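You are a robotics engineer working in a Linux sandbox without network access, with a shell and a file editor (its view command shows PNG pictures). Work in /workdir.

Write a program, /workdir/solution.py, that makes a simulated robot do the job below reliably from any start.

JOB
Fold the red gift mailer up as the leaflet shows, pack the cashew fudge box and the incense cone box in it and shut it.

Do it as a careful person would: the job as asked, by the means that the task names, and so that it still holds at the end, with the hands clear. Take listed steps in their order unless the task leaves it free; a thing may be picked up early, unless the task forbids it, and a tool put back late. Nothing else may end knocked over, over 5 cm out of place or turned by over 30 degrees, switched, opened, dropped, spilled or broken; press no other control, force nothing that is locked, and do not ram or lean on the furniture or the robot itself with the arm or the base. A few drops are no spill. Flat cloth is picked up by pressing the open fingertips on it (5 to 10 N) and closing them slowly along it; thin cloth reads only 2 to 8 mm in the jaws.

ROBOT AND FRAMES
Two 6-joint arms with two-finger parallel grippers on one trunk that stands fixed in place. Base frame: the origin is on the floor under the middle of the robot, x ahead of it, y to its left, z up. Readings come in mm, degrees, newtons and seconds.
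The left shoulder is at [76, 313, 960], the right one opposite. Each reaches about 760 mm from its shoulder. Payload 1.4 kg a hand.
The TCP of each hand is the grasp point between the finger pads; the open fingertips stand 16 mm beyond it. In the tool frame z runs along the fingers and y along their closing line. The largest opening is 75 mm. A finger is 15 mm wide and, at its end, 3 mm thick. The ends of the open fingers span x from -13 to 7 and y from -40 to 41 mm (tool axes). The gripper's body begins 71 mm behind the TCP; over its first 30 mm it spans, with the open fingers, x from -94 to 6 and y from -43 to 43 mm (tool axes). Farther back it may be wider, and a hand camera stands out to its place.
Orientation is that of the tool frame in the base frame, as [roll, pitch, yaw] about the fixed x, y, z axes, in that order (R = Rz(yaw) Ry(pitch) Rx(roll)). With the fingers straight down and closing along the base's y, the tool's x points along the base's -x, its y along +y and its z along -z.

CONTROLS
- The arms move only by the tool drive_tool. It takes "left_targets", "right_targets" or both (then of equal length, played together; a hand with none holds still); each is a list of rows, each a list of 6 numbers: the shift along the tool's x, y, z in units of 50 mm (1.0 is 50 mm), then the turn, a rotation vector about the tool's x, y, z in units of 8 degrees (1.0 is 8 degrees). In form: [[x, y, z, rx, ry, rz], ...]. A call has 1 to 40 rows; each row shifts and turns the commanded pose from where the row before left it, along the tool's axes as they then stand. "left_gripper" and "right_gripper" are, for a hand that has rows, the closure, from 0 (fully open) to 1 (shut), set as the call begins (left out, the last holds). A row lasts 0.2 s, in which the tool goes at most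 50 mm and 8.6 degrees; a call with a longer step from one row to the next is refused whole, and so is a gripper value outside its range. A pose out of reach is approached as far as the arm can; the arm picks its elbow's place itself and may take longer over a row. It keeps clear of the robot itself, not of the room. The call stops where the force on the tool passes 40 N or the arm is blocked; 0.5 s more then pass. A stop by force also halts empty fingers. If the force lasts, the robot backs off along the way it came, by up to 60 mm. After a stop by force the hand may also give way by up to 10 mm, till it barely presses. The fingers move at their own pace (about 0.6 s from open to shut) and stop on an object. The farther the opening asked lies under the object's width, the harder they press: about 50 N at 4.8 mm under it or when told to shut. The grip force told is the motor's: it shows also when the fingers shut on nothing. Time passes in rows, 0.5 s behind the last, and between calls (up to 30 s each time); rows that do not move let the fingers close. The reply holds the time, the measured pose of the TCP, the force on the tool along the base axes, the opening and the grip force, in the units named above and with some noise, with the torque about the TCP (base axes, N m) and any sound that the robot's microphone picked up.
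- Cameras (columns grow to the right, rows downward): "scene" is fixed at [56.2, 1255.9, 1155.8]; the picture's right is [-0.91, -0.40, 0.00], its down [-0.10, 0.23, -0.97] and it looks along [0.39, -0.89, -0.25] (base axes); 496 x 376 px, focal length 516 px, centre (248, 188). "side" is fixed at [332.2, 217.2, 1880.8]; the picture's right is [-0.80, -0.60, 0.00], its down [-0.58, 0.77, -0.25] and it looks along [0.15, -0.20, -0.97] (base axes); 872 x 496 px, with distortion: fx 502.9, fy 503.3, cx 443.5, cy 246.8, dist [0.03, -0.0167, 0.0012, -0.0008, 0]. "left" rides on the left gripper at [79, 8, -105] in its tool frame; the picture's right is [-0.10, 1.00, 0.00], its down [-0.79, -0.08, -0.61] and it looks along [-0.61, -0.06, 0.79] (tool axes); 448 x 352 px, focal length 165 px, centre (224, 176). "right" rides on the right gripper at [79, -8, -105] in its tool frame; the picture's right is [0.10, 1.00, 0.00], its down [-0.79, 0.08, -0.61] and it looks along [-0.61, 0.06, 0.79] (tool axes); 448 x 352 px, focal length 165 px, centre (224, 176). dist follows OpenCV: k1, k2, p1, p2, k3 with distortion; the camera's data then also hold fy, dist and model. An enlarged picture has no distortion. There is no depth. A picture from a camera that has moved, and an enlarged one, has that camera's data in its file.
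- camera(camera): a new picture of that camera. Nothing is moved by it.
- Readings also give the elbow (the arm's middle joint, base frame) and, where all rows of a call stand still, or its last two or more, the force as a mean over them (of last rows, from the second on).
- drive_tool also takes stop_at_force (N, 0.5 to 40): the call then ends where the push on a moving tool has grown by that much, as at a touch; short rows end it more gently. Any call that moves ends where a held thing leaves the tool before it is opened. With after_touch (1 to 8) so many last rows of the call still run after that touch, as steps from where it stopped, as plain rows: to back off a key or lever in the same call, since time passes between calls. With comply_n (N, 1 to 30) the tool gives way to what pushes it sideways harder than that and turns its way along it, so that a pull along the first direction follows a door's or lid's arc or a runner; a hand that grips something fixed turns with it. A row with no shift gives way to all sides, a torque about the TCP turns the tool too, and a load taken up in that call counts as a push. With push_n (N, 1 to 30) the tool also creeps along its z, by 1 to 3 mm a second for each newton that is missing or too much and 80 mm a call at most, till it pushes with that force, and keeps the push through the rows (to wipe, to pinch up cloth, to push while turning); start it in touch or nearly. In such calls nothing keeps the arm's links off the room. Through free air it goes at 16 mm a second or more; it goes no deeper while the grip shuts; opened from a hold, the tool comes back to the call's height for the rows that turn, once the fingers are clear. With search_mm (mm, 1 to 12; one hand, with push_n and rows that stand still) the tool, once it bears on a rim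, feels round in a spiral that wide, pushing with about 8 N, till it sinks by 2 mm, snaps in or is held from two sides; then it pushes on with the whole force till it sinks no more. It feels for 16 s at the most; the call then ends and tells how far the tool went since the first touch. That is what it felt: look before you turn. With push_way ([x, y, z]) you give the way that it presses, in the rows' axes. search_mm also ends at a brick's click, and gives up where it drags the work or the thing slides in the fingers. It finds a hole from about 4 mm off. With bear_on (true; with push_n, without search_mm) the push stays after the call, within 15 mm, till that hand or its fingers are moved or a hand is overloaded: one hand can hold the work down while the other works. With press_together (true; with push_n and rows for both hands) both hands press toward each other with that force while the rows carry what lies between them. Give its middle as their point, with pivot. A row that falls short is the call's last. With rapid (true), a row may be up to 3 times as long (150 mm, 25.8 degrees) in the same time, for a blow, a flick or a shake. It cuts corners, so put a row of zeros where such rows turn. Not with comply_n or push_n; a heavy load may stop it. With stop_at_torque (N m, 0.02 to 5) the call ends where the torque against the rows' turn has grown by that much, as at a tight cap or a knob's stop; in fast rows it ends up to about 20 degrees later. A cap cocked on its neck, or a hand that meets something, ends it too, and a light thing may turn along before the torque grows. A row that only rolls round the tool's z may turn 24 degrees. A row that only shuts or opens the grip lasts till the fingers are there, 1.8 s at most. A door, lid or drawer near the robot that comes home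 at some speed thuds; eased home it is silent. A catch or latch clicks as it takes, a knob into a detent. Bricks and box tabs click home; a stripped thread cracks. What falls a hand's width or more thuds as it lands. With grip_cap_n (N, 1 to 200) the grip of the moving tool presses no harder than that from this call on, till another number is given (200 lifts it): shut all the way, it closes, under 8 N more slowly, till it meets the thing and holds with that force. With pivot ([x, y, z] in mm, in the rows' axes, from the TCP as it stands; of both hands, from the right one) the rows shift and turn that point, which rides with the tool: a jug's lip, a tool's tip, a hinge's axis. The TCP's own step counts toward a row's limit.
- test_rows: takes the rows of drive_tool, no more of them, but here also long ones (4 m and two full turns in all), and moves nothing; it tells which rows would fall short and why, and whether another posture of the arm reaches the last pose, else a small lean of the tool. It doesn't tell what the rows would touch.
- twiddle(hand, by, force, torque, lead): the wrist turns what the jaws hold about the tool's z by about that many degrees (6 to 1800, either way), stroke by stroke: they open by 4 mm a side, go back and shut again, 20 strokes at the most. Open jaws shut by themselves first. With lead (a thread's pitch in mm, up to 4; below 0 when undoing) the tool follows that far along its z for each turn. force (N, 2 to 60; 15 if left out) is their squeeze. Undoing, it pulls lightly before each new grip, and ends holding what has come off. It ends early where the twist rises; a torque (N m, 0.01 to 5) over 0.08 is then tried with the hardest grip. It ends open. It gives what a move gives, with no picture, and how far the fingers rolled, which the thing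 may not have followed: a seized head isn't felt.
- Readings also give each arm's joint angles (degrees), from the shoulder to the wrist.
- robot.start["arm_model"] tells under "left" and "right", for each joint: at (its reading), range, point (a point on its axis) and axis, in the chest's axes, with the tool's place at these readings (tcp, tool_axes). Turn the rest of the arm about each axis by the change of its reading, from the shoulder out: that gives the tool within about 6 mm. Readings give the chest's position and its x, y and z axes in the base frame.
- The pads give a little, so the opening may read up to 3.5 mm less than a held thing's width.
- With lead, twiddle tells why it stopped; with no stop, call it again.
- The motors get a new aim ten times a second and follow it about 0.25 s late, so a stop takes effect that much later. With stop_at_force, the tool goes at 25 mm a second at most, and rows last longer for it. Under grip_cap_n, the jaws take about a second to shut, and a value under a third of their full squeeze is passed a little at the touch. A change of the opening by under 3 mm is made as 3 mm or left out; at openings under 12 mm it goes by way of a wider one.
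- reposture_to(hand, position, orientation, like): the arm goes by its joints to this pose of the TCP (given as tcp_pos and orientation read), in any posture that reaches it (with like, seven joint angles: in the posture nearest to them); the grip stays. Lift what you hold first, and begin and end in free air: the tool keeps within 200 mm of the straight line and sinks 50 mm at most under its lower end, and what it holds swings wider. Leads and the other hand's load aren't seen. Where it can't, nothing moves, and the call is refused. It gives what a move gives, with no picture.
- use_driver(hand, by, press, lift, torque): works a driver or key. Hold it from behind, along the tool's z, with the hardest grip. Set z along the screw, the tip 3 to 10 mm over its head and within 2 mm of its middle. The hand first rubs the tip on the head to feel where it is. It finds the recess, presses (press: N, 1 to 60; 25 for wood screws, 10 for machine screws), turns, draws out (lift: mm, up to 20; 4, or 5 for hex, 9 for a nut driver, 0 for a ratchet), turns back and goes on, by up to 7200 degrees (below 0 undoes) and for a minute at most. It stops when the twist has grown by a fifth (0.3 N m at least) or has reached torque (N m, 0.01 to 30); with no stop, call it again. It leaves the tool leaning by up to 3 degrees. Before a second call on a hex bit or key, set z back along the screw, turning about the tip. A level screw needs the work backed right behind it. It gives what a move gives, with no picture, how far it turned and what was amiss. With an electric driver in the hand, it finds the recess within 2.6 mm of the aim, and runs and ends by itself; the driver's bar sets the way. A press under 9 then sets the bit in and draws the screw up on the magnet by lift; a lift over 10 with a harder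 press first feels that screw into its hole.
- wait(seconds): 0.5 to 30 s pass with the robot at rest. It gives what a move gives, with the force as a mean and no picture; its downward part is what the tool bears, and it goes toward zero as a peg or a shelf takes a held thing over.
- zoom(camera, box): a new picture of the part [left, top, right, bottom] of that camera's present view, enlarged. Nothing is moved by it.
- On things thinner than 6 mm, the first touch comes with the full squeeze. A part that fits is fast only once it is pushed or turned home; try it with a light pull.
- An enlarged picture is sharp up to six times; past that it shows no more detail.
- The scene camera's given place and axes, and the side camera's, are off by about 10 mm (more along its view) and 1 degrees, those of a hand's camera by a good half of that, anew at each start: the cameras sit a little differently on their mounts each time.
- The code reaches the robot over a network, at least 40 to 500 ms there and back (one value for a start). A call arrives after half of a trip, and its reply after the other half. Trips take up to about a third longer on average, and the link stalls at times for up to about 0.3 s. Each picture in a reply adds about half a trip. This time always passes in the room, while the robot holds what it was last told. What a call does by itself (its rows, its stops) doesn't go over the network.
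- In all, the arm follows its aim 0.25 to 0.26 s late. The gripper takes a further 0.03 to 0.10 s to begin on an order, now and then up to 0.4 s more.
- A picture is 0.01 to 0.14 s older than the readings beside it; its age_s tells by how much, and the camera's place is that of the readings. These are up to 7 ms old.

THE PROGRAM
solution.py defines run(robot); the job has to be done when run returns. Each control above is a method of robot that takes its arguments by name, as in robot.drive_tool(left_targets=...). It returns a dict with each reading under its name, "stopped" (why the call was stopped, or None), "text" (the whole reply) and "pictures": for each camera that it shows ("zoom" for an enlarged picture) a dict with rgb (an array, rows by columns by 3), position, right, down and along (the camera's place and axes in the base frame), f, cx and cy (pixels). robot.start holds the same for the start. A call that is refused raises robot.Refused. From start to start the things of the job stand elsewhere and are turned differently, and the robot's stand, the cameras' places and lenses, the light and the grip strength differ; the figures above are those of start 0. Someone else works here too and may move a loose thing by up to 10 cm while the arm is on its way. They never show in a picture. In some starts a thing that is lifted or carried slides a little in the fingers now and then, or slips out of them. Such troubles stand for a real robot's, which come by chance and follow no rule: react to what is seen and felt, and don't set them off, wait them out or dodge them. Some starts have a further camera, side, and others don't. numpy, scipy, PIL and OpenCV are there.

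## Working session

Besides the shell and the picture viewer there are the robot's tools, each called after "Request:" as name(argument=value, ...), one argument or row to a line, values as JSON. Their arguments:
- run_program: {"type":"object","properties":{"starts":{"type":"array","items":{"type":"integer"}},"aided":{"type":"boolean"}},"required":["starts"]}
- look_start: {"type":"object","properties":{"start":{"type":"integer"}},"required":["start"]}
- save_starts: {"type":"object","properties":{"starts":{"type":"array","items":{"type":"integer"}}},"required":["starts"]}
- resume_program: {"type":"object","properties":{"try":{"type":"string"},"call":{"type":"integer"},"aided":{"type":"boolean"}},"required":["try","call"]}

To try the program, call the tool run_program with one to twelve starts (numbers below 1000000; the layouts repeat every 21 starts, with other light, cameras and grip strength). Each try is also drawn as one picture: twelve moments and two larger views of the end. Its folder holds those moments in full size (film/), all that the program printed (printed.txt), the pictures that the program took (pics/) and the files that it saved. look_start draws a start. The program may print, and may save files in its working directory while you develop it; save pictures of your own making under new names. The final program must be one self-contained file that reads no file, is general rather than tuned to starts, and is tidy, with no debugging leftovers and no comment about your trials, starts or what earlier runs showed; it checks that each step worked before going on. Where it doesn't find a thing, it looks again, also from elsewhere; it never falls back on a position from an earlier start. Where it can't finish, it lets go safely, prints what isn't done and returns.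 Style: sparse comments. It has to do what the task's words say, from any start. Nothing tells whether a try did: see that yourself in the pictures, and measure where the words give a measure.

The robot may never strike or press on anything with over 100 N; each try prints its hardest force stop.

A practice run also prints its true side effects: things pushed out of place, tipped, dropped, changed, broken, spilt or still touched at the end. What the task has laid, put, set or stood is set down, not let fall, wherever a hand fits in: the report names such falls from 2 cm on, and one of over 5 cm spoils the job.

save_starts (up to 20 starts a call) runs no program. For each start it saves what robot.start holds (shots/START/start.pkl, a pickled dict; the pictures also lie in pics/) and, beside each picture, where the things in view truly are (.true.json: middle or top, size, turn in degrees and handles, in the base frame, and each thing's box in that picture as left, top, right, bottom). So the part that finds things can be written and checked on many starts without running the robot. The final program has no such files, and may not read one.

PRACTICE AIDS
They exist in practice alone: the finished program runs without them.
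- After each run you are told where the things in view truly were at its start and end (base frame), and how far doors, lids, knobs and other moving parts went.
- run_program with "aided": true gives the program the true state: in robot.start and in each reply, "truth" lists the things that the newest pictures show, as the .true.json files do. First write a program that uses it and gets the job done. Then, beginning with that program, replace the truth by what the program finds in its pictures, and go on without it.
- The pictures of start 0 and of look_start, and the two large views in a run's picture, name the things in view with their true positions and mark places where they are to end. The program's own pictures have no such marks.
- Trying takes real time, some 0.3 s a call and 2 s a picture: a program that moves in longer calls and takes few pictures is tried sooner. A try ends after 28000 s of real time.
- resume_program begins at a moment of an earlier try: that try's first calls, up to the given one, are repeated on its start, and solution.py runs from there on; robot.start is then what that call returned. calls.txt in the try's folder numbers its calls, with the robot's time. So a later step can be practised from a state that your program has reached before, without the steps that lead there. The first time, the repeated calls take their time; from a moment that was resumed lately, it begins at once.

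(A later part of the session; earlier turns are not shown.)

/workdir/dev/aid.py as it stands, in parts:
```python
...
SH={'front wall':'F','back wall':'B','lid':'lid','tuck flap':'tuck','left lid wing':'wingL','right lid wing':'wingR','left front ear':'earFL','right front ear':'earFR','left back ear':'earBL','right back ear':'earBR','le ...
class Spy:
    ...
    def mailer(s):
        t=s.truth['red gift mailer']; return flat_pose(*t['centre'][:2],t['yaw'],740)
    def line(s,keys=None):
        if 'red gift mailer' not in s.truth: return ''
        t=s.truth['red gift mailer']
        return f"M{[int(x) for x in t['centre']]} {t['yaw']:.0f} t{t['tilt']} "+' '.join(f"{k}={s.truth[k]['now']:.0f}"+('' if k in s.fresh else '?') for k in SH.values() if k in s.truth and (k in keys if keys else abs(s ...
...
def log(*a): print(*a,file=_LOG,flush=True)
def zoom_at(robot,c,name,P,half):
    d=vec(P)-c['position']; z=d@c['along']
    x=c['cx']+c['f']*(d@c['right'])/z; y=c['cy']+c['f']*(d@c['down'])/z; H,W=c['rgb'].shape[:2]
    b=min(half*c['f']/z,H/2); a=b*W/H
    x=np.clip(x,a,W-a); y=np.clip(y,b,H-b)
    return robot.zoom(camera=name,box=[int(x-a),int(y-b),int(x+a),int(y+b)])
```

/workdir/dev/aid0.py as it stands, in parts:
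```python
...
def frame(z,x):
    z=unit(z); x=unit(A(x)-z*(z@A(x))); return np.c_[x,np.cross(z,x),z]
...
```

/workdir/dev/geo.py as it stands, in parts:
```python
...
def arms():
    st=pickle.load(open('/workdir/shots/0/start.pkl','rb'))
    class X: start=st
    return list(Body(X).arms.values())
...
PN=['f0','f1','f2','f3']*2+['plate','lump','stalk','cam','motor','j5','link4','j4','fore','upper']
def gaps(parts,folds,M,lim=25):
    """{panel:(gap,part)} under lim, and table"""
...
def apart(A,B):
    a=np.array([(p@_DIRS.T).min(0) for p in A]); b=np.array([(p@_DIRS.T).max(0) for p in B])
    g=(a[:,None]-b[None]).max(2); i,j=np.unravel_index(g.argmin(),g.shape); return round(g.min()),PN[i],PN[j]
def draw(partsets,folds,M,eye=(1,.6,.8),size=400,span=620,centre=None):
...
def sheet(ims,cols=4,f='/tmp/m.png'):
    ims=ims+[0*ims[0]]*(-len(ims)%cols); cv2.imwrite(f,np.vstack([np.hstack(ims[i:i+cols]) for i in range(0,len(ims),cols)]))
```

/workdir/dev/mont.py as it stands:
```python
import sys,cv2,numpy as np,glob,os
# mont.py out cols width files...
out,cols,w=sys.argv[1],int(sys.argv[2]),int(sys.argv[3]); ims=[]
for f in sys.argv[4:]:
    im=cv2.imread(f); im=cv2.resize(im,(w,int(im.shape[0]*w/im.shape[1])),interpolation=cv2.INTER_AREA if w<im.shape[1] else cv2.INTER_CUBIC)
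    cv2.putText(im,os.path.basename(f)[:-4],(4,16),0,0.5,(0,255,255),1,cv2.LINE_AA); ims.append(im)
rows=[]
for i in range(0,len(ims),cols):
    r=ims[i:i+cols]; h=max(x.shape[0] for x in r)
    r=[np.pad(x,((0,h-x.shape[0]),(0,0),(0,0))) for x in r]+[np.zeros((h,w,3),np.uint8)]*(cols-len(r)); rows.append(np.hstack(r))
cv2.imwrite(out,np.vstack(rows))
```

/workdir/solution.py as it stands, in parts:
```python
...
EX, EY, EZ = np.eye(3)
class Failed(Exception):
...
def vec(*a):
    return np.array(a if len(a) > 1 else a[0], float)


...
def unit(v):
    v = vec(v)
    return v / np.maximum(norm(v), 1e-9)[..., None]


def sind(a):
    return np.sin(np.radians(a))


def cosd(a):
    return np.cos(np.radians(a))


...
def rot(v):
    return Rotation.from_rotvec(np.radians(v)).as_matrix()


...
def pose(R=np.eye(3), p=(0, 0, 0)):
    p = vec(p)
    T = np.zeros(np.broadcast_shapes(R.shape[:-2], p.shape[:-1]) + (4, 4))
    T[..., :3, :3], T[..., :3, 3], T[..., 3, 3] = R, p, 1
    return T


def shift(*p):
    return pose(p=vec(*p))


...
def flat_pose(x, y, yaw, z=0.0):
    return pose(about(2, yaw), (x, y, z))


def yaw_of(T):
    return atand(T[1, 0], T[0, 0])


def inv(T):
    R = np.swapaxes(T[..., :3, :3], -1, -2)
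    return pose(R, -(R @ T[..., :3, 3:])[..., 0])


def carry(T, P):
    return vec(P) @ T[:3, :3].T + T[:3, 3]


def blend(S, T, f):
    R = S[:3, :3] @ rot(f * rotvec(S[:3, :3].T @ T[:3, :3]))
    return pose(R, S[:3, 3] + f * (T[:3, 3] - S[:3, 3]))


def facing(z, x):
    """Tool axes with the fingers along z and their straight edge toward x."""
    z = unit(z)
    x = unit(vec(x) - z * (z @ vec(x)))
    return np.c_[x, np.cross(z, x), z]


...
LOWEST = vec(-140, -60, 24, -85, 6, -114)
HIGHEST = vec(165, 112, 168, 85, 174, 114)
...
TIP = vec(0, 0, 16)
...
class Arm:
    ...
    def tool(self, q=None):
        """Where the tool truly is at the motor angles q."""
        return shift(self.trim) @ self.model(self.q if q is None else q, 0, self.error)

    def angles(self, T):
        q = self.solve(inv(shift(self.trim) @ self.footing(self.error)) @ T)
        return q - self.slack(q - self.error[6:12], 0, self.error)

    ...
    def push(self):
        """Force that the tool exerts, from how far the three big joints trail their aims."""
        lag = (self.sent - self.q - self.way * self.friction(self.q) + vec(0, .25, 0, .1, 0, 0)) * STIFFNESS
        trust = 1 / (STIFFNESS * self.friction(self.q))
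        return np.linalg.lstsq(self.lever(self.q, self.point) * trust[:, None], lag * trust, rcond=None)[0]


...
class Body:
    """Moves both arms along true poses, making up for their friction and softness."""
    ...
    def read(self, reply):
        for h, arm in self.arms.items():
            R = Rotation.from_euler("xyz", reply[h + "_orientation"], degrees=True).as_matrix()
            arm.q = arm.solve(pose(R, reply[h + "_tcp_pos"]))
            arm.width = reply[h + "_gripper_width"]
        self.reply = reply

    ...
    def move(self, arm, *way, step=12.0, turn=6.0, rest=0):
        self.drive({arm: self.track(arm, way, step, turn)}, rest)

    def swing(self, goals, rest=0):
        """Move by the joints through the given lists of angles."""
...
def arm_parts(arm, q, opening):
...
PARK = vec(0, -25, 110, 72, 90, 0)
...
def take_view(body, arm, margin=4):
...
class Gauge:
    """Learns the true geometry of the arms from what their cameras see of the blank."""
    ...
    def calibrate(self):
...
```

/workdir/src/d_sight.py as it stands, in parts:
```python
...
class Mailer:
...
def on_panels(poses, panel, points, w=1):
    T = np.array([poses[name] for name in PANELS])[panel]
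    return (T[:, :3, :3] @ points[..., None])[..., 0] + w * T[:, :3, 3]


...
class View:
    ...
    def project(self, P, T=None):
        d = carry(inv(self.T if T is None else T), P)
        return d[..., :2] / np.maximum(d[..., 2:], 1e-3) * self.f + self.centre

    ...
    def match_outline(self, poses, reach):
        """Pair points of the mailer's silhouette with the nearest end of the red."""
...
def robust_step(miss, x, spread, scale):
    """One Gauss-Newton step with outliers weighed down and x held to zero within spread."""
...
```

View /tmp/m.png

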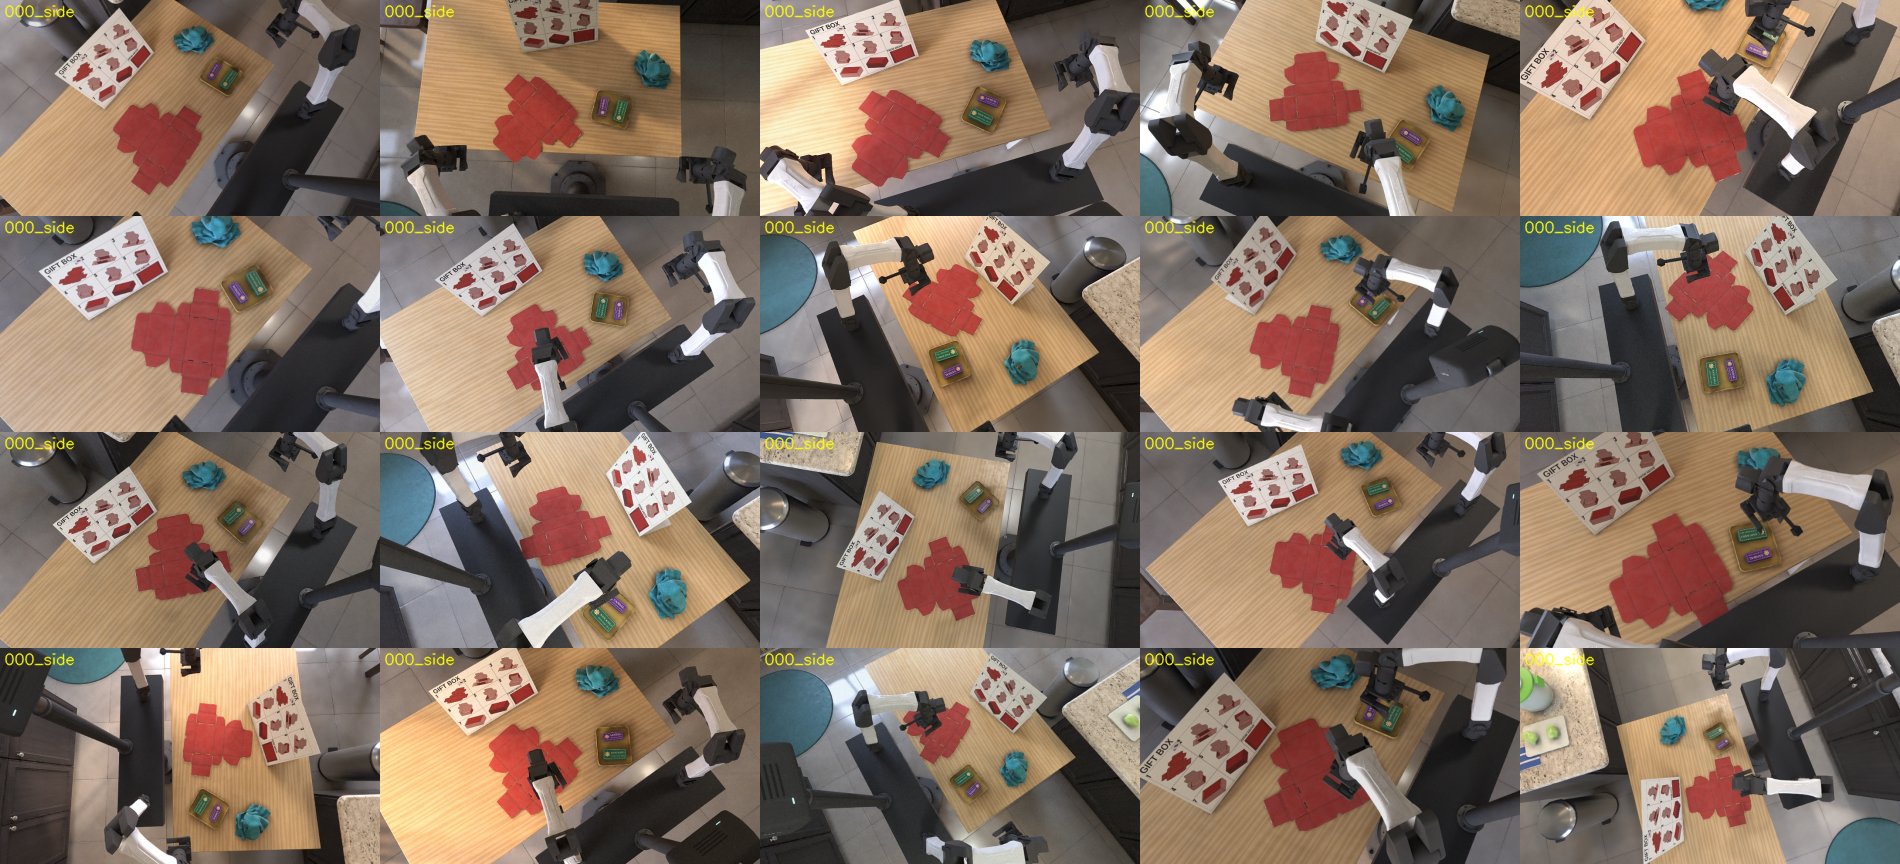

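```bash
cd /workdir && cat >> dev/aid.py <<'E'
import io, base64, zlib
class _Pk(pickle.Pickler):
    def persistent_id(s,o):
        if isinstance(o,Spy): return '@robot'
        if isinstance(o,type) and o.__module__==Failed.__module__ and globals().get(o.__name__) is o: return o.__name__
class _Un(pickle.Unpickler):
    def persistent_load(s,n): return s.robot if n=='@robot' else globals()[n]
def dump(o,name):
    f=io.BytesIO(); _Pk(f).dump(o); open(name,'wb').write(zlib.compress(f.getvalue(),1))
def undump(data,robot=None):
    u=_Un(io.BytesIO(zlib.decompress(data))); u.robot=robot; return u.load()
def ck(tag):
    dump(J,f'ck_{tag}_{r.n}.bin'); log('== ck',tag,r.n,f'{time.time()-r.t0:.0f}s')
def begin(robot):
    global r,J,b,L,R
    r=Spy(robot,N0)
    J=undump(base64.b64decode(STATE),r) if STATE else Job(r)
    b=J.body; L,R=b.left,b.right
    if STATE: b.read(robot.start)
    return J
def sh(a,tag=''):
    M=J.mailer.place
    log(r.n,tag,a.name[0],carry(inv(M),carry(a.tool(a.goal),a.point)),carry(inv(M),a.at()),'F',M[:3,:3].T@a.push(),'w',a.width)
def snap(u=0,v=0,h=40,half=170,cam='scene'):
    zoom_at(r,CAMS[cam],cam,carry(J.mailer.place,(u,v,h)),half); log(r.n,'snap',' '.join(f"{k}={r.truth[k]['now']:.0f}" for k in SH.values() if k in r.fresh))
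def mline(m):
    return f"{m.place[:3,3]} {yaw_of(m.place):.1f} "+' '.join(f'{k}={v:.0f}' for k,v in m.folds.items() if abs(v)>=1.5)
E
cat > dev/mk.py <<'E'
# mk.py runfile [RUN TAG] : build a dev solution.py (optionally resuming a checkpoint)
import sys,glob,base64,re,json,os
os.chdir('/workdir')
s=''.join(open(f).read() for f in sorted(glob.glob('src/*.py')))+'\n'+open('dev/aid.py').read()+open('dev/hooks.py').read()
if len(sys.argv)>2:
    f=sorted(glob.glob(f'runs/{sys.argv[2]}*/ck_{sys.argv[3]}_*.bin'))[-1]; n=int(f[:-4].split('_')[-1]); d=os.path.dirname(f); st=d.split('start')[1]
    s+=f"N0={n}\nSTATE='{base64.b64encode(open(f,'rb').read()).decode()}'\n"; print('resume',d[5:],n)
else: s+="N0=0\nSTATE=None\n"
open('solution.py','w').write(s+open(sys.argv[1]).read())
E
cat > dev/hooks.py <<'E'
_begin=begin
def begin(robot):
    global CAMS
    _begin(robot)
    if not STATE: J.cams={k:dict(p,rgb=np.zeros(p['rgb'].shape[:2],bool)) for k,p in robot.start['pictures'].items()}
    CAMS=J.cams
    return J
_fit=fit_mailer
def fit_mailer(views,mailer,*a,**k):
    out=_fit(views,mailer,*a,**k)
    dump(dict(views=[(np.uint8(v.rgb),v.f,v.centre,v.T,v.hidden) for v in views],guess=mailer,args=a,out=out,truth=r.truth,fresh=r.fresh),f'fit_{r.n:03d}.bin')
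    log(r.n,'fit',mline(out[0]),'q=%.2f'%out[1]); return out
E
cat >> src/d_sight.py <<'E'


def fit_mailer(views, guess, doubts, reaches=(24, 18, 12, 8, 5, 3, 3)):
    """The mailer's place and folds that best explain the views, and the share of its edges found."""
    names = list(doubts)
    spread = np.r_[30, 30, 15, [doubts[name] for name in names], [0.3] * 2 * len(views)]

    def state(x):
        return Mailer(guess.place @ flat_pose(*x[:3]),
                      guess.folds | {name: guess.folds[name] + d for name, d in zip(names, x[3:])})

    def miss(x):
        poses, out = state(x).poses(), []
        for view, slip, (panel, local, found, n, _) in zip(views, x[3 + len(names):].reshape(-1, 2), matches):
            out.append((((view.project(on_panels(poses, panel, local)) - found) * 165 / view.f + slip) * n).sum(1))
        return np.concatenate(out)

    x = np.zeros(len(spread))
    for reach in reaches:
        matches = [view.match_outline(state(x).poses(), reach) for view in views]
        x, _, e = robust_step(miss, x, spread, reach / 8)
    return state(x), (np.abs(e) < 1).sum() / max(100, sum(match[-1] for match in matches))
E
cat > src/f_job.py <<'E'


# ----------------------------------------------------------------- the job

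def lean(toward, tilt, edge):
    """Tool axes: fingers down, their ends tilted toward one bearing and their straight edge facing another."""
    return rot(tilt * vec(sind(toward), -cosd(toward), 0)) @ facing(-EZ, (cosd(edge), sind(edge), 0))


class Job:
    def __init__(self, robot):
        self.body = Body(robot)
        self.mailer = None

    def at(self, p, R, force=None):
        """A pose, and the force to push with, given in the mailer's frame."""
        T = self.mailer.place @ pose(R, p)
        return T if force is None else (T, self.mailer.place[:3, :3] @ vec(force))

    def look(self, arms=None, **doubts):
        views = [take_view(self.body, arm) for arm in arms or self.body.arms.values()]
        self.mailer, share = fit_mailer(views, self.mailer, doubts)
E
cat > /tmp/r.py <<'E'
def run(robot):
    begin(robot); J.mailer=Gauge(b).calibrate(); log(mline(J.mailer),r.line()); ck('cal')
    M0=J.mailer.place; M1=flat_pose(430,190,-10,M0[2,3])
    G=pose(lean(0,0,180),(-137,0,3))
    L.opening=75; b.swing({L:[L.angles(shift(0,0,70)@M0@G@shift(-TIP))]})
    b.move(L,shift(0,0,8)@M0@G,(M0@G,-15*EZ)); sh(L); snap()
    b.move(L,*[(blend(M0,M1,f)@G,-15*EZ) for f in np.linspace(0,1,9)[1:]],rest=2); sh(L); log(yaw_of(L.tool()@inv(G))); snap()
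    T=L.tool()@shift(TIP); b.move(L,(T,-8*EZ),T,shift(0,0,70)@T)
    J.mailer.place=flat_pose(*(T@inv(G))[:2,3],yaw_of(T@inv(G)),M0[2,3]); log(mline(J.mailer))
    b.swing({L:[PARK]}); J.look(); r.camera(camera='side'); log(r.line()); ck('drag')
E
python3 dev/mk.py /tmp/r.py; python3 -c "import runpy,os; os.chdir('/tmp'); runpy.run_path('/workdir/solution.py')"
```

```text
(no output)
```

Request:
run_program(
  starts=[28],
  aided=true,
)

```text
start 28: the program ran to its end; ended at 141 s after 56 calls; force stops 0; side effects: none; picture: runs/021_start28/film.png
truly, at the start (base frame, mm): red gift mailer middle [498.0, 224.0, 741.0], turned -60.0 degrees; cashew fudge box middle [391.0, -28.0, 753.0], turned 169.0 degrees; red gift mailer inside top [502.0, 226.0, 743.0], turned -60.0 degrees; incense cone box middle [376.0, -120.0, 752.0], turned 174.0 degrees; red gift mailer left front ear middle [355.0, 288.0, 741.0], turned to -0.0 degrees (shut 90.0, open 0.0); red gift mailer front wall middle [418.0, 177.0, 741.0], turned to 0.0 degrees (shut 90.0, open 0.0); red gift mailer left outer wall middle [431.0, 341.0, 741.0], turned to 0.0 degrees (shut 90.0, open 0.0); red gift mailer left wall top middle [413.0, 371.0, 741.0], turned to 0.0 degrees (shut 90.0, open 0.0); red gift mailer left inner wall middle [396.0, 400.0, 741.0], turned to 0.0 degrees (shut 90.0, open 0.0); red gift mailer left back ear middle [514.0, 380.0, 741.0], turned to 0.0 degrees (shut 90.0, open 0.0); red gift mailer right front ear middle [483.0, 67.0, 741.0], turned to -0.0 degrees (shut 90.0, open 0.0); red gift mailer back wall middle [579.0, 270.0, 741.0], turned to -0.0 degrees (shut 90.0, open 0.0); red gift mailer right outer wall middle [566.0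, 107.0, 741.0], turned to 0.0 degrees (shut 90.0, open 0.0); red gift mailer right wall top middle [583.0, 77.0, 741.0], turned to 0.0 degrees (shut 90.0, open 0.0); gold gift tray middle [384.0, -72.0, 746.0], turned 171.0 degrees; red gift mailer left lid wing middle [601.0, 416.0, 741.0], turned to 0.0 degrees (shut 90.0, open 0.0)
truly, at the end (base frame, mm): red gift mailer middle [462.0, 166.0, 742.0], turned -29.0 degrees; cashew fudge box middle [391.0, -28.0, 753.0], turned 169.0 degrees; red gift mailer inside top [463.0, 170.0, 743.0], turned -29.0 degrees; incense cone box middle [376.0, -120.0, 752.0], turned 174.0 degrees; red gift mailer left inner wall middle [282.0, 264.0, 742.0], turned to 0.0 degrees (shut 90.0, open 0.0); red gift mailer left wall top middle [312.0, 248.0, 742.0], turned to 0.2 degrees (shut 90.0, open 0.0); red gift mailer left outer wall middle [343.0, 231.0, 742.0], turned to -0.0 degrees (shut 90.0, open 0.0); red gift mailer left back ear middle [393.0, 308.0, 742.0], turned to 0.0 degrees (shut 90.0, open 0.0); red gift mailer left front ear middle [306.0, 147.0, 742.0], turned to 0.0 degrees (shut 90.0, open 0.0); red gift mailer left lid wing middle [449.0, 384.0, 742.0], turned to 0.0 degrees (shut 90.0, open 0.0); red gift mailer back wall middle [506.0, 248.0, 742.0], turned to -0.0 degrees (shut 90.0, open 0.0); gold gift tray middle [384.0, -73.0, 746.0], turned 171.0 degrees; red gift mailer front wall middle [417.0, 85.0, 742.0], turned to 0.0 degrees (shut 90.0, open 0.0); red gift mailer lid middle [550.0, 328.0, 741.0], turned to 0.0 degrees (shut 90.0, open 0.0)
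truly, parts that move: red gift mailer left front ear turns from 90 (shut) to 0 (open) degrees: -0 at the start, -0 to -0 on the way, 0 at the end; red gift mailer front wall turns from 90 (shut) to 0 (open) degrees: 0 at the start, 0 to 0 on the way, 0 at the end; red gift mailer left outer wall turns from 90 (shut) to 0 (open) degrees: 0 at the start, 0 to 0 on the way, -0 at the end; red gift mailer left wall top turns from 90 (shut) to 0 (open) degrees: 0 at the start, 0 to 0.2 on the way, 0.2 at the end; red gift mailer left inner wall turns from 90 (shut) to 0 (open) degrees: 0 at the start, 0 to 0 on the way, 0 at the end; red gift mailer left back ear turns from 90 (shut) to 0 (open) degrees: 0 at the start, 0 to 0 on the way, 0 at the end; red gift mailer right front ear turns from 90 (shut) to 0 (open) degrees: -0 at the start, -0 to -0 on the way, 0 at the end; red gift mailer back wall turns from 90 (shut) to 0 (open) degrees: -0 at the start, -0 to -0 on the way, -0 at the end
```

```bash
cd /workdir && cat > dev/last.sh <<'E'
#!/bin/bash
# last.sh [N cols width] : log + montage of the last N pictures of the newest run (RUN=... to choose)
d=$(ls -d /workdir/runs/${RUN}* | tail -1); echo $d; [ -z "$Q" ] && cat $d/log.txt; rm -f /tmp/m.png
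p=$(ls $d/pics/*.png 2>/dev/null | grep -v /000_ | grep "${G:-.}" | tail -${1:-6})
[ -n "$p" ] && python3 /workdir/dev/mont.py /tmp/m.png ${2:-3} ${3:-448} $p
true
E
dev/last.sh 5
```

```text
/workdir/runs/021_start28
[501.2 226.  740.3] -59.7  M[498, 224, 741] -60 t0 
== ck cal 46 104s
48  l [-137.1   -0.1    3. ] [-140.4   -2.3    1. ] F [  0.5  -0.2 -13.6] w 74.7
49 snap F=-0 B=0 lid=0 wingL=0 earFL=-0 earFR=-0 earBL=0 earBR=-0 outerL=-0 outerR=-0 topL=0 innerL=-0
50  l [ -93.4 -184.3    3. ] [ -89.  -151.4    6. ] F [  1.5  -3.9 -13.9] w 74.4
-11.076721814940734
51 snap F=0 B=-0 lid=0 wingL=0 earFL=0 earFR=0 earBL=0 earBR=0 outerL=-0 outerR=0 topL=0 innerL=0
[459.6 200.6 740.3] -11.1 
55 fit [467.9 168.4 740.3] -28.4  q=0.96
M[462, 166, 742] -29 t0 
== ck drag 56 132s
```

View /tmp/m.png

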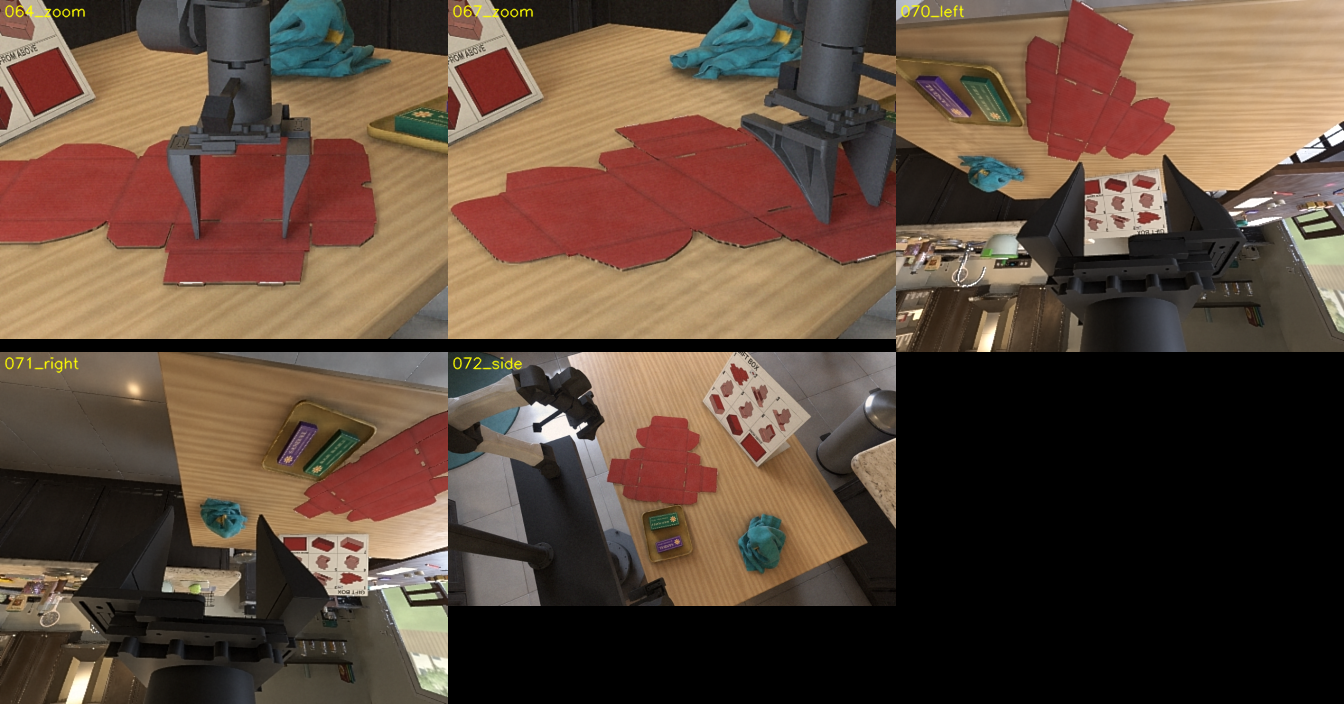

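```bash
cd /workdir && for n in 015 017; do sed -n '/^def run/,$p' runs/${n}_start1002/solution.py | cut -c1-230; head -c 1500 runs/${n}_start1002/log.txt; done
```

```text
def run(robot):
    setup(robot)
    Rr=facing([-.7,0,-1],[1,0,0]); R.opening=0
    b.move(R,P(145,3,40,Rr),step=30)
    b.move(R,P(145,3,12,Rr),P(145,3,12,Rr,(0,0,-5)),P(145,3,12,Rr,(-2,0,-12)),step=5); sh(R)
    L.opening=0; L.point=TIP
    def Rs(t): return facing([sind(t),max(t-10,0)/100,-cosd(t)],[0,-1,0])
    b.move(L,P(-248,0,60,Rs(0)),step=30); b.move(L,P(-246,0,10,Rs(-3)),step=8)
    b.move(L,P(-246,0,0,Rs(-3),(0,0,-1.5)),step=3); sh(L)
    b.move(L,P(-231,0,0,Rs(-3),(1,0,-1.5)),step=2); sh(L)
    b.move(L,P(-231,0,0,Rs(0),(4,0,-1)),step=2); sh(L)
    e=carry(inv(M),L.at())
    b.move(L,*[P(e[0]+131-131*cosd(a),0,e[2]+131*sind(a),Rs(a/2),(4*cosd(a),0,-4*sind(a))) for a in (5,10,15,20)],step=5); sh(L)
    def arc(a,rr,t=10): return P(-103-rr*cosd(a)-4*sind(a),0,1.5+rr*sind(a)-4*cosd(a),Rs(t))
    b.move(L,*[arc(a,118,25) for a in (30,45,60,75)]); sh(L)
    if r.truth['oL']['now']>30:
        b.move(L,arc(45,150),arc(20,150)); sh(L)
        b.move(L,arc(12,140,55),arc(22,80,55),arc(45,50,45)); sh(L)
        for top,hold in ((90,0),(90,15),(115,0),(115,0),(135,0),(135,15),(150,0)):
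            b.move(L,*[arc(a,50,25) for a in np.linspace(70,top,4)],step=12)
            if hold: r.wait(seconds=hold)
            sh(L,f'top {top} {hold}')
            b.move(L,*[arc(a,50,t) for a,t in zip(np.linspace(top,25,6),np.linspace(25,55,6))],step=12); sh(L)
            if hold: r.wait(seconds=30); sh(L)
        snap(-50,0,50,160)
        b.move(L,arc(15,170,30),arc(40,220,10),step=25)
    U=-30
    b.move(R,P(145,3,12,Rr,(0,0,-3)),P(145,3,60,Rr),P(U+20,110,40,Rr),step=25)
    b.move(R,P(U+20,110,12,Rr),P(U+20,110,12,Rr,(0,0,-5)),P(U+20,110,12,Rr,(0,-3,-12)),step=5); sh(R)
    U=-20
    for op,push in ((0,5),(0,7),(0,9)):
        L.opening=op
        def Rl(t): return facing([0,sind(t),-cosd(t)],[-1,0,0])
        b.move(L,P(U-60,-190,150,Rl(0)),P(U,-140,40,Rl(0)),step=30); b.move(L,P(U,-136,10,Rl(-3)),step=8); sh(L,'TRY')
        b.move(L,P(U,-136,0,Rl(-3),(0,0,-2)),step=3); sh(L)
        b.move(L,P(U,-121,0,Rl(-3),(0,1,-2)),step=2); sh(L)
        b.move(L,P(U,-121,0,Rl(0),(0,push,-1.5)),step=2); sh(L)
        e=carry(inv(M),L.at())
        for a in (6,12,20,30,42,55,65):
            T=min(a,40)/40*1.5
            b.move(L,P(U,e[1]+63-63*cosd(a),e[2]+63*sind(a),Rl(a/3),(0,push*cosd(a)+T*sind(a),-push*sind(a)+T*cosd(a))),step=4); sh(L)
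            if r.truth['F']['now']<a/3 and a>10: break
        else:
            snap(0,-50,30); return
4  r [145.1   2.9  11.9] [146.7  -0.9  10.8] F [ -1.3  -0.  -10.2] M[409, 59, 741] -99 t0 
7  l [-246.   -0.    0.] [-246.8   -1.4   -1.1] F [ 0.2  0.1 -0.3] M[409, 59, 741] -99 t0 
8  l [-231.   -0.    0.] [-236.2    0.6   -0.6] F [ 2. -0. -1.] M[409, 59, 741] -99 t0 
9  l [-231.   -0.    0.] [-233.3   -1.    -0.5] F [ 4.5  0.1 -0.4] M[409, 59, 742] -99 t0 
10  l [-225.4   -0.    44.3] [-225.7   -0.6   41. ] F [3.7 0.3 0.5] M[409, 59, 741] -99 t0 oL=10 tL=9 iL=8
11  l [-137.4   -0.   114.4] [-149.6   -1.   111.3] F [2.5 0.6 0.6] M[409, 59, 741] -99 t0 oL=60 tL=10 iL=8
12  l [-245.3   -0.    49.1] [-244.5   -1.4   49.6] F [-0.1  0.3  0.7] M[409, 59, 741] -99 t0 eFR=1 eBR=1 oL=25 tL=1
13  l [-141.2   -0.    34. ] [-143.5   -1.6   40.7] F [ 2.9  1.4 -3.9] M[409, 59, 741] -99 t0 eFR=1 eBR=1 oL=49 tL=7 iL=6
14 top 90 0 l [-107.    -0.    51.5] [-113.6    2.5   49.1] F [ 1.3 -0.6  0. ] M[410, 59, 741] -99 t0 eFR=1 eBR=1 oL=79 tL=4 iL=3
15  l [-150.   -0.   19.] [-160.2   10.8   24.8] F [ 3.2  0.1 -2. ] M[404, 61, 741] -97 t0 eFR=1 eBR=1 oL=38 tL=4 iL=3
17 top 90 15 l [-107.    -0.    51.5] [-114.6    1.6   48.9] F [ 1.8 -0.6 -1.2] M[404, 61, 741] -97 t0 eFR=1 eBR=1 oL=80 tL=4 iL=3
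18  l [-150.   -0.   19.] [-159.    10.    26.1] F [ 2.9  0.  -2. ] M[404, 61, 741] -97 t0 eFR=1 eBR=1 oL=40 tL=3 iL=2
19  l [-150.   -0.   19.] [-159.    10.    26.1] F [ 2.9  0.  -2. ] M[404, 61, 741] -97 t0 eFR=1 eBR=1 oL=40 tL=3 iL=2
20 top 115 0 l [-85.5  -0.   48.5] [-95.8   1.6  46.7] F [ 2.6 -0.1def run(robot):
    setup(robot); out=[]
    c=r.start['pictures']['scene']; p=vec(400,-330,1000); d=unit(p+vec(0,0,80)-c['position']); log(c['position'],d)
    z=unit(-EZ+d*d[2]); s=np.cross(z,d)
    for x,op in ((s,75),(-s,75),(d,75),(d,0),(-d,75),(-d,0)):
        R.opening=op; T=pose(facing(z,x),p)
        q=R.angles(T); log(q)
        if room_in_joints(q)<0: continue
        b.swing({R:[q]},2)
        zz=zoom_at(r,c,'scene',carry(R.tool(),(-25,0,-95)),135)['pictures']['zoom']
        out.append((zz,R.tool(),abs(x@d)))
    pickle.dump(out,open('g.pkl','wb'))
[ 963.9  676.1 1254.9] [-0.5 -0.9 -0.1]
[-12.3  20.6  77.1  76.6  78.2  19.3]
[  -7.     1.4   99.9   71.9   78.5 -155.3]
[ -3.1  14.5  83.6  74.8  78.7 -61.4]
[ -3.1  14.5  83.6  74.8  78.7 -61.4]
[-17.5   8.2  94.   72.6  78.  104.1]
[-17.5   8.2  94.   72.6  78.  104.1]
```

```bash
cd /workdir && cat > dev/dry.py <<'E'
# dry run of a resumed dev solution.py: ideal robot, no physics; prints joint room and gaps for each drive
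import os,sys,pickle,traceback
os.chdir('/tmp'); SRC=open('/workdir/solution.py').read(); exec(compile(SRC,'solution','exec')); _sh=sheet if 'sheet' in dir() else None
exec(open('/workdir/dev/geo.py').read())
class Fake:
    class Refused(Exception): pass
    start=pickle.load(open('/workdir/shots/0/start.pkl','rb'))
    def __getattr__(s,n): return lambda **k:dict(s.start,text='clock',stopped=None)
Body.read=lambda s,reply:None
IMS=[]; V='-v' in sys.argv
def where():
    return '<'.join(f'{f.name}:{f.lineno}' for f in traceback.extract_stack()[::-1] if f.filename=='solution' and f.name not in('move','swing','track'))
def drive(s,plans,rest=0,**o):
    n=max(len(p) for p in plans.values()); g=(999,); t=(999,); room=(999,)
    for i in range(n):
        for a,p in plans.items():
            if p: a.q,a.force=p[min(i,len(p)-1)]; a.goal=a.sent=a.q; m=np.minimum(a.q-LOWEST,HIGHEST-a.q); room=min(room,(round(m.min()),a.name[0]+str(m.argmin()+1)))
        if i%2==0 or i==n-1:
            P=[arm_parts(a,a.q,a.opening) for a in s.arms.values()]; g=min(g,apart(*P))
            t=min([t]+[(round(p[:,2].min()-J.mailer.place[2,3]),k) for Q in P for k,p in zip(PN,Q) if k not in('f0','f1')])
    for a in plans: a.width=max(a.opening,2.5)
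    if n and (V or room[0]<3 or g[0]<20 or t[0]<12): print(where(),'room',*room,'| arms',*g,'| table',*t)
Body.drive=drive
_tr=Body.track
def track(s,*a,**k):
    global room_in_joints
    f=room_in_joints; room_in_joints=lambda q:np.zeros(1)
    try: return _tr(s,*a,**k)
    finally: room_in_joints=f
Body.track=track
Job.look=lambda s,*a,**k:None
def show(tag='',**folds):
    P=[arm_parts(a,a.q,a.opening) for a in (L,R)]; f=J.mailer.folds|folds
    print(tag,*[{k:f'{g}{n}' for k,(g,n) in gaps(p,f,J.mailer.place,8).items()} for p in P]); IMS.append(draw(P,f,J.mailer.place,eye=eval(os.environ.get('EYE','(1,.1,.35)'))))
def snap(*a,**k): pass
def ck(t): pass
try: run(Fake()); print('dry ok')
except Exception: traceback.print_exc()
if IMS: sheet(IMS)
E
echo "def show(*a,**k): pass" >> dev/aid.py
cat > /tmp/r.py <<'E'
def drag(M1):
    M0=J.mailer.place; G=pose(lean(0,0,180),(-137,0,3))
    L.opening=75; b.swing({L:[L.angles(shift(0,0,70)@M0@G@shift(-TIP))]})
    b.move(L,shift(0,0,8)@M0@G,(M0@G,-12*EZ)); sh(L)
    W=np.array([blend(M0,M1,f)@G for f in np.linspace(0,1,9)]); D=unit(np.gradient(W[:,:3,3],axis=0))
    b.move(L,*[(T,4.5*d-12*EZ) for T,d in zip(W,D)],rest=2); sh(L); log(yaw_of(L.tool()@inv(G)))
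    T=L.tool()@shift(TIP); b.move(L,(T,-8*EZ),T,shift(0,0,70)@T)
    J.mailer.place=flat_pose(*(T@inv(G))[:2,3],yaw_of(T@inv(G)),M0[2,3]); log(mline(J.mailer))
    b.swing({L:[PARK]}); J.look()
def go(**k):
    b.swing({b.arms[h]:[b.arms[h].angles(T@shift(-TIP))] for h,T in k.items()},1)
def front():
    P=J.at; U=-30; L.opening=R.opening=0
    H=lean(-90,25,180); Q=lambda t:lean(90,t,180)
    go(left=P((U,70,70),H),right=P((U,-135,70),Q(0))); J.look()
    b.move(L,P((U,48,10),H),P((U,48,4),H,(0,0,-5)),P((U,48,4),H,(0,-2,-15))); sh(L)
    b.move(R,P((U,-135,8),Q(-3))); b.move(R,P((U,-135,0),Q(-3),(0,0,-2)),step=3); sh(R)
    b.move(R,P((U,-124,0),Q(-3),(0,1,-2)),step=2); sh(R)
    b.move(R,P((U,-126,0),Q(0),(0,6,-1.5)),step=2); sh(R); show()
    def arc(a,rr,t,along,across):
        e=vec(0,-cosd(a),sind(a)); n=vec(0,sind(a),cosd(a)); return P(vec(U,-61.5,1.5)+rr*e-(1.5+min(a,40)/20)*n,Q(t),across*n-along*e)
    for w in ((8,66,4,6,1),(16,66,10,6,2),(28,65,20,5,2.5),(45,55,30,1,3),(70,50,28,0,3.5),(100,50,25,0,4),(130,50,25,0,5),(145,50,25,0,5),(155,50,25,0,5.5)):
        b.move(R,arc(*w),step=6); sh(R,w[0])
        if w[0] in(16,45,155): snap(0,-50,40,130); show(F=w[0])
    b.move(R,arc(130,50,25,0,2),arc(100,55,25,0,0),arc(75,65,25,0,0),P((U,-110,130),Q(25)))
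    T=L.tool()@shift(TIP); b.move(L,T,P((U,90,100),H)); J.mailer.folds['F']=90; J.look(F=20); snap(0,-50,40,130)
def run(robot):
    begin(robot)
    for i in range(2): drag(flat_pose(430,195,-10,J.mailer.place[2,3]))
    ck('drag'); front(); ck('F')
E
python3 dev/mk.py /tmp/r.py 021 cal && python3 dev/dry.py; tail -12 runs/021_start28/calls.txt | cut -c1-100
```

```text
resume 021_start28 46
 {'table': '3f0', 'base': '1f0'} {'table': '0f0', 'F': '-3f0'}
 {'table': '3f0', 'base': '1f0'} {'F': '-1f0'}
 {'table': '3f0', 'base': '1f0'} {'F': '-3f0'}
 {'table': '3f0', 'base': '1f0'} {'F': '2f0'}
dry ok
45 119.3 s camera
46 123.6 s drive_tool
47 127.1 s drive_tool
48 130.1 s drive_tool
49 130.2 s zoom
50 135.2 s drive_tool
51 135.3 s zoom
52 138.5 s drive_tool
53 140.7 s drive_tool
54 140.7 s camera
55 140.8 s camera
56 141.0 s camera
```

Request:
resume_program(
  try="021_start28",
  call=46,
  aided=true,
)

```text
start 28: the program ran to its end; ended at 187 s after 39 calls; force stops 0; side effects: none; picture: runs/022_start28/film.png
truly, at the start (base frame, mm): red gift mailer middle [498.0, 224.0, 741.0], turned -60.0 degrees; cashew fudge box middle [391.0, -28.0, 753.0], turned 169.0 degrees; red gift mailer inside top [502.0, 226.0, 743.0], turned -60.0 degrees; incense cone box middle [376.0, -120.0, 752.0], turned 174.0 degrees; red gift mailer left front ear middle [355.0, 288.0, 741.0], turned to -0.0 degrees (shut 90.0, open 0.0); red gift mailer front wall middle [418.0, 177.0, 741.0], turned to 0.0 degrees (shut 90.0, open 0.0); red gift mailer left outer wall middle [431.0, 341.0, 741.0], turned to 0.0 degrees (shut 90.0, open 0.0); red gift mailer left wall top middle [413.0, 371.0, 741.0], turned to 0.0 degrees (shut 90.0, open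 0.0); red gift mailer left inner wall middle [396.0, 400.0, 741.0], turned to 0.0 degrees (shut 90.0, open 0.0); red gift mailer left back ear middle [514.0, 380.0, 741.0], turned to 0.0 degrees (shut 90.0, open 0.0); red gift mailer right front ear middle [483.0, 67.0, 741.0], turned to -0.0 degrees (shut 90.0, open 0.0); red gift mailer back wall middle [579.0, 270.0, 741.0], turned to -0.0 degrees (shut 90.0, open 0.0); red gift mailer right outer wall middle [566.0, 107.0, 741.0], turned to 0.0 degrees (shut 90.0, open 0.0); red gift mailer right wall top middle [583.0, 77.0, 741.0], turned to 0.0 degrees (shut 90.0, open 0.0); gold gift tray middle [384.0, -72.0, 746.0], turned 171.0 degrees; red gift mailer left lid wing middle [601.0, 416.0, 741.0], turned to 0.0 degrees (shut 90.0, open 0.0)
truly, at the end (base frame, mm): red gift mailer middle [428.0, 179.0, 741.0], turned -19.0 degrees; cashew fudge box middle [391.0, -28.0, 753.0], turned 169.0 degrees; red gift mailer inside top [430.0, 183.0, 743.0], turned -19.0 degrees; incense cone box middle [376.0, -120.0, 752.0], turned 174.0 degrees; red gift mailer back wall middle [459.0, 267.0, 741.0], turned to -0.0 degrees (shut 90.0, open 0.0); red gift mailer lid middle [489.0, 354.0, 742.0], turned to 0.0 degrees (shut 90.0, open 0.0); red gift mailer left back ear middle [338.0, 308.0, 742.0], turned to 0.0 degrees (shut 90.0, open 0.0); red gift mailer front wall middle [398.0, 92.0, 742.0], turned to 0.5 degrees (shut 90.0, open 0.0); red gift mailer left lid wing middle [380.0, 393.0, 742.0], turned to 0.0 degrees (shut 90.0, open 0.0); red gift mailer left front ear middle [278.0, 135.0, 742.0], turned to -0.0 degrees (shut 90.0, open 0.0); red gift mailer left outer wall middle [301.0, 224.0, 742.0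], turned to 0.2 degrees (shut 90.0, open 0.0); red gift mailer right back ear middle [579.0, 224.0, 742.0], turned to 0.0 degrees (shut 90.0, open 0.0); red gift mailer left wall top middle [268.0, 235.0, 742.0], turned to 0.1 degrees (shut 90.0, open 0.0); red gift mailer right lid wing middle [598.0, 317.0, 742.0], turned to 0.0 degrees (shut 90.0, open 0.0); red gift mailer tuck flap middle [518.0, 437.0, 742.0], turned to 0.0 degrees (shut 90.0, open 0.0); gold gift tray middle [384.0, -72.0, 746.0], turned 171.0 degrees
truly, parts that move: red gift mailer left front ear turns from 90 (shut) to 0 (open) degrees: -0 at the start, -0 to -0 on the way, -0 at the end; red gift mailer front wall turns from 90 (shut) to 0 (open) degrees: 0 at the start, 0 to 5.2 on the way, 0.5 at the end; red gift mailer left outer wall turns from 90 (shut) to 0 (open) degrees: 0 at the start, 0 to 0.3 on the way, 0.2 at the end; red gift mailer left wall top turns from 90 (shut) to 0 (open) degrees: 0 at the start, 0 to 0.2 on the way, 0.1 at the end; red gift mailer left inner wall turns from 90 (shut) to 0 (open) degrees: 0 at the start, 0 to 0 on the way, -0 at the end; red gift mailer left back ear turns from 90 (shut) to 0 (open) degrees: 0 at the start, 0 to 0 on the way, 0 at the end; red gift mailer right front ear turns from 90 (shut) to 0 (open) degrees: -0 at the start, -0 to -0 on the way, -0 at the end; red gift mailer back wall turns from 90 (shut) to 0 (open) degrees: -0 at the start, -0 to 1.9 on the way, -0 at the end
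```

```bash
cd /workdir && dev/last.sh 6
```

```text
/workdir/runs/022_start28
48  l [-137.1   -0.1    3. ] [-141.    -2.7    1.4] F [ 0.7 -0.2 -9.7] w 74.7
49  l [ -97.7 -181.7    3. ] [ -94.  -177.4    3.2] F [  1.7  -4.6 -11.6] w 75.1
-11.773589810242271
[434.8 189.9 740.3] -11.8 
53 fit [443.2 191.9 740.3] -29.5  q=0.93
55  l [-137.1   -0.     3. ] [-139.8   -0.4    2.4] F [  0.1  -0.1 -10.6] w 74.7
56  l [-142.2  -49.6    3. ] [-139.4  -48.3    3.1] F [ -0.2  -4.8 -11.5] w 75.1
-11.671805396348923
[432.3 190.8 740.3] -11.7 
60 fit [433.5 182.2 740.3] -19.1  q=0.96
== ck drag 60 40s
63 fit [429.7 182.8 740.3] -18.8  q=0.89
64  l [-30.  48.   4.] [-31.8  49.9   1.3] F [  0.2  -2.1 -13.9] w 0.0
66  r [ -30. -135.    0.] [ -29.7 -136.5   -1.2] F [-0.   0.  -0.4] w 0.0
67  r [ -30. -124.    0.] [ -29.9 -134.2   -0.7] F [-0.2  2.2 -2.7] w 0.0
68  r [ -30. -126.    0.] [ -29.3 -124.7    1.1] F [-0.1  6.2 -2.8] w 0.0
69 8 r [ -30.  -127.1    8.8] [ -29.4 -124.9    5.2] F [-0.   5.9  0.5] w 0.0
70 16 r [ -30.  -125.6   17.5] [ -29.1 -124.1   13.7] F [0.  5.8 2.5] w 0.0
71 snap F=5 B=2 lid=-0 wingL=0 earFL=0 earFR=0 earBL=0 earBR=0 outerL=0 outerR=0 topL=0
72 28 r [ -30.  -120.3   29.4] [-24.9 -83.5  54.6] F [0.3 1.1 0.2] w 0.0
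73 45 r [ -30.  -102.9   37.9] [-27.2 -83.2  55.4] F [0.2 0.  1.1] w 0.0
74 snap F=0 B=0 lid=0 wingL=0 earFL=-0 earFR=-0 earBL=0 earBR=0 outerL=0 outerR=0 topL=0 innerL=-0
75 70 r [-30.  -81.9  47.3] [-25.9 -54.4  73.2] F [-0.  -0.7  0.4] w 0.0
76 100 r [-30.  -56.3  51.3] [-27.3 -31.2  67.9] F [ 0.  -0.5  0.4] w 0.0
77 130 r [-30.  -32.1  42. ] [-29.6 -20.4  39.8] F [ 0.1 -0.2  0.5] w 0.0
78 145 r [-30.  -22.6  33. ] [-30.2 -22.2  21.3] F [-0.1 -0.   0.2] w 0.0
79 155 r [-30.  -17.7  25.8] [-32.  -24.8   5.1] F [ 0.1 -0.1  0.4] w 0.0
80 snap F=0 B=0 lid=0 wingL=0 earFL=-0 earFR=-0 earBL=0 earBR=0 outerL=0 outerR=0 topL=0 innerL=-0
84 fit [433.4 183.  740.3] -18.7 F=104 q=0.60
85 snap F=0 B=-0 lid=0 tuck=0 wingL=0 wingR=0 earFL=-0 earBL=0 earBR=0 outerL=0 topL=0
== ck F 85 86s
```

View /tmp/m.png

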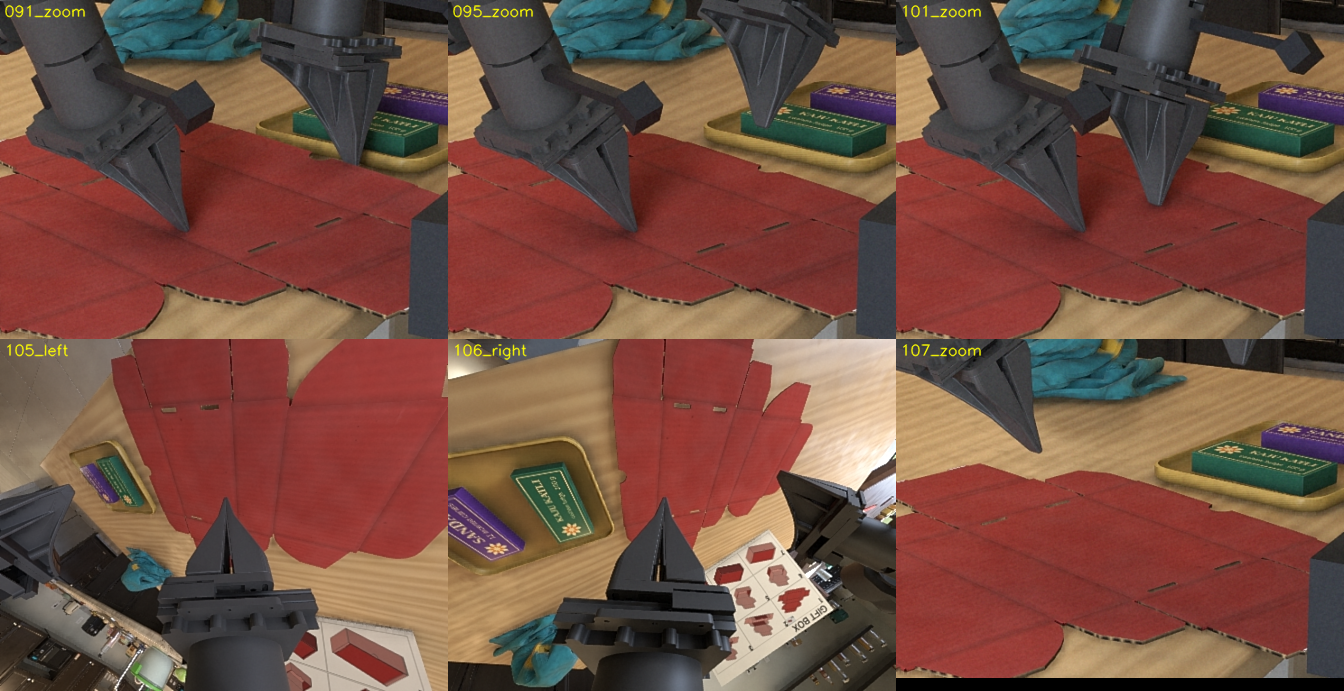

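```bash
cd /workdir && cat >> dev/hooks.py <<'E'
def go(**k):
    b.swing({b.arms[h]:[b.arms[h].angles(T@shift(-b.arms[h].point))] for h,T in k.items()},1)
E
cat > /tmp/r.py <<'E'
def front():
    P=J.at; U=-30; L.opening=0; R.opening=24; R.point=vec(0,-12,16)
    H=lean(-90,30,180); Q=lambda t:lean(90,t,180)
    go(left=P((U,70,70),H),right=P((U,-135,70),Q(0))); J.look()
    b.move(L,P((U,20,10),H),P((U,20,4),H,(0,0,-5)),P((U,20,4),H,(0,-4,-20))); sh(L)
    b.move(R,P((U,-131,8),Q(10))); b.move(R,P((U,-131,0),Q(10),(0,0,-2)),step=3); sh(R)
    b.move(R,P((U,-125,0),Q(10),(0,9,-2)),step=2); sh(R); show(); snap(U,-120,10,40)
    def arc(a,rr,t,along,across):
        e=vec(0,-cosd(a),sind(a)); n=vec(0,sind(a),cosd(a)); return P(vec(U,-61.5,1.5)+rr*e-n,Q(t),across*n-along*e)
    b.move(R,arc(8,63,12,9,1.5),arc(20,63,16,9,2.5),step=6); sh(R); snap(U,-120,25,40)
    for w in ((30,63,22,9,3),(42,63,28,9,3),(55,63,33,8,3),(70,63,33,8,3)):
        b.move(R,arc(*w),step=6); sh(R,w[0]); snap(*carry(inv(J.mailer.place),R.at()),50); show(F=w[0])
        if r.truth['F']['now']<w[0]/2: break
def run(robot):
    begin(robot); front()
E
python3 dev/mk.py /tmp/r.py 022 drag && python3 dev/dry.py 2>&1 | tail -5
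```

```text
resume 022_start28 60
  File "solution", line 890, in run
  File "solution", line 888, in front
KeyError: 'F'
 {'table': '3f0', 'base': '0f0'} {'table': '-1f0', 'F': '-1f0'}
 {'table': '3f0', 'base': '0f0'} {'F': '-1f0'}
```

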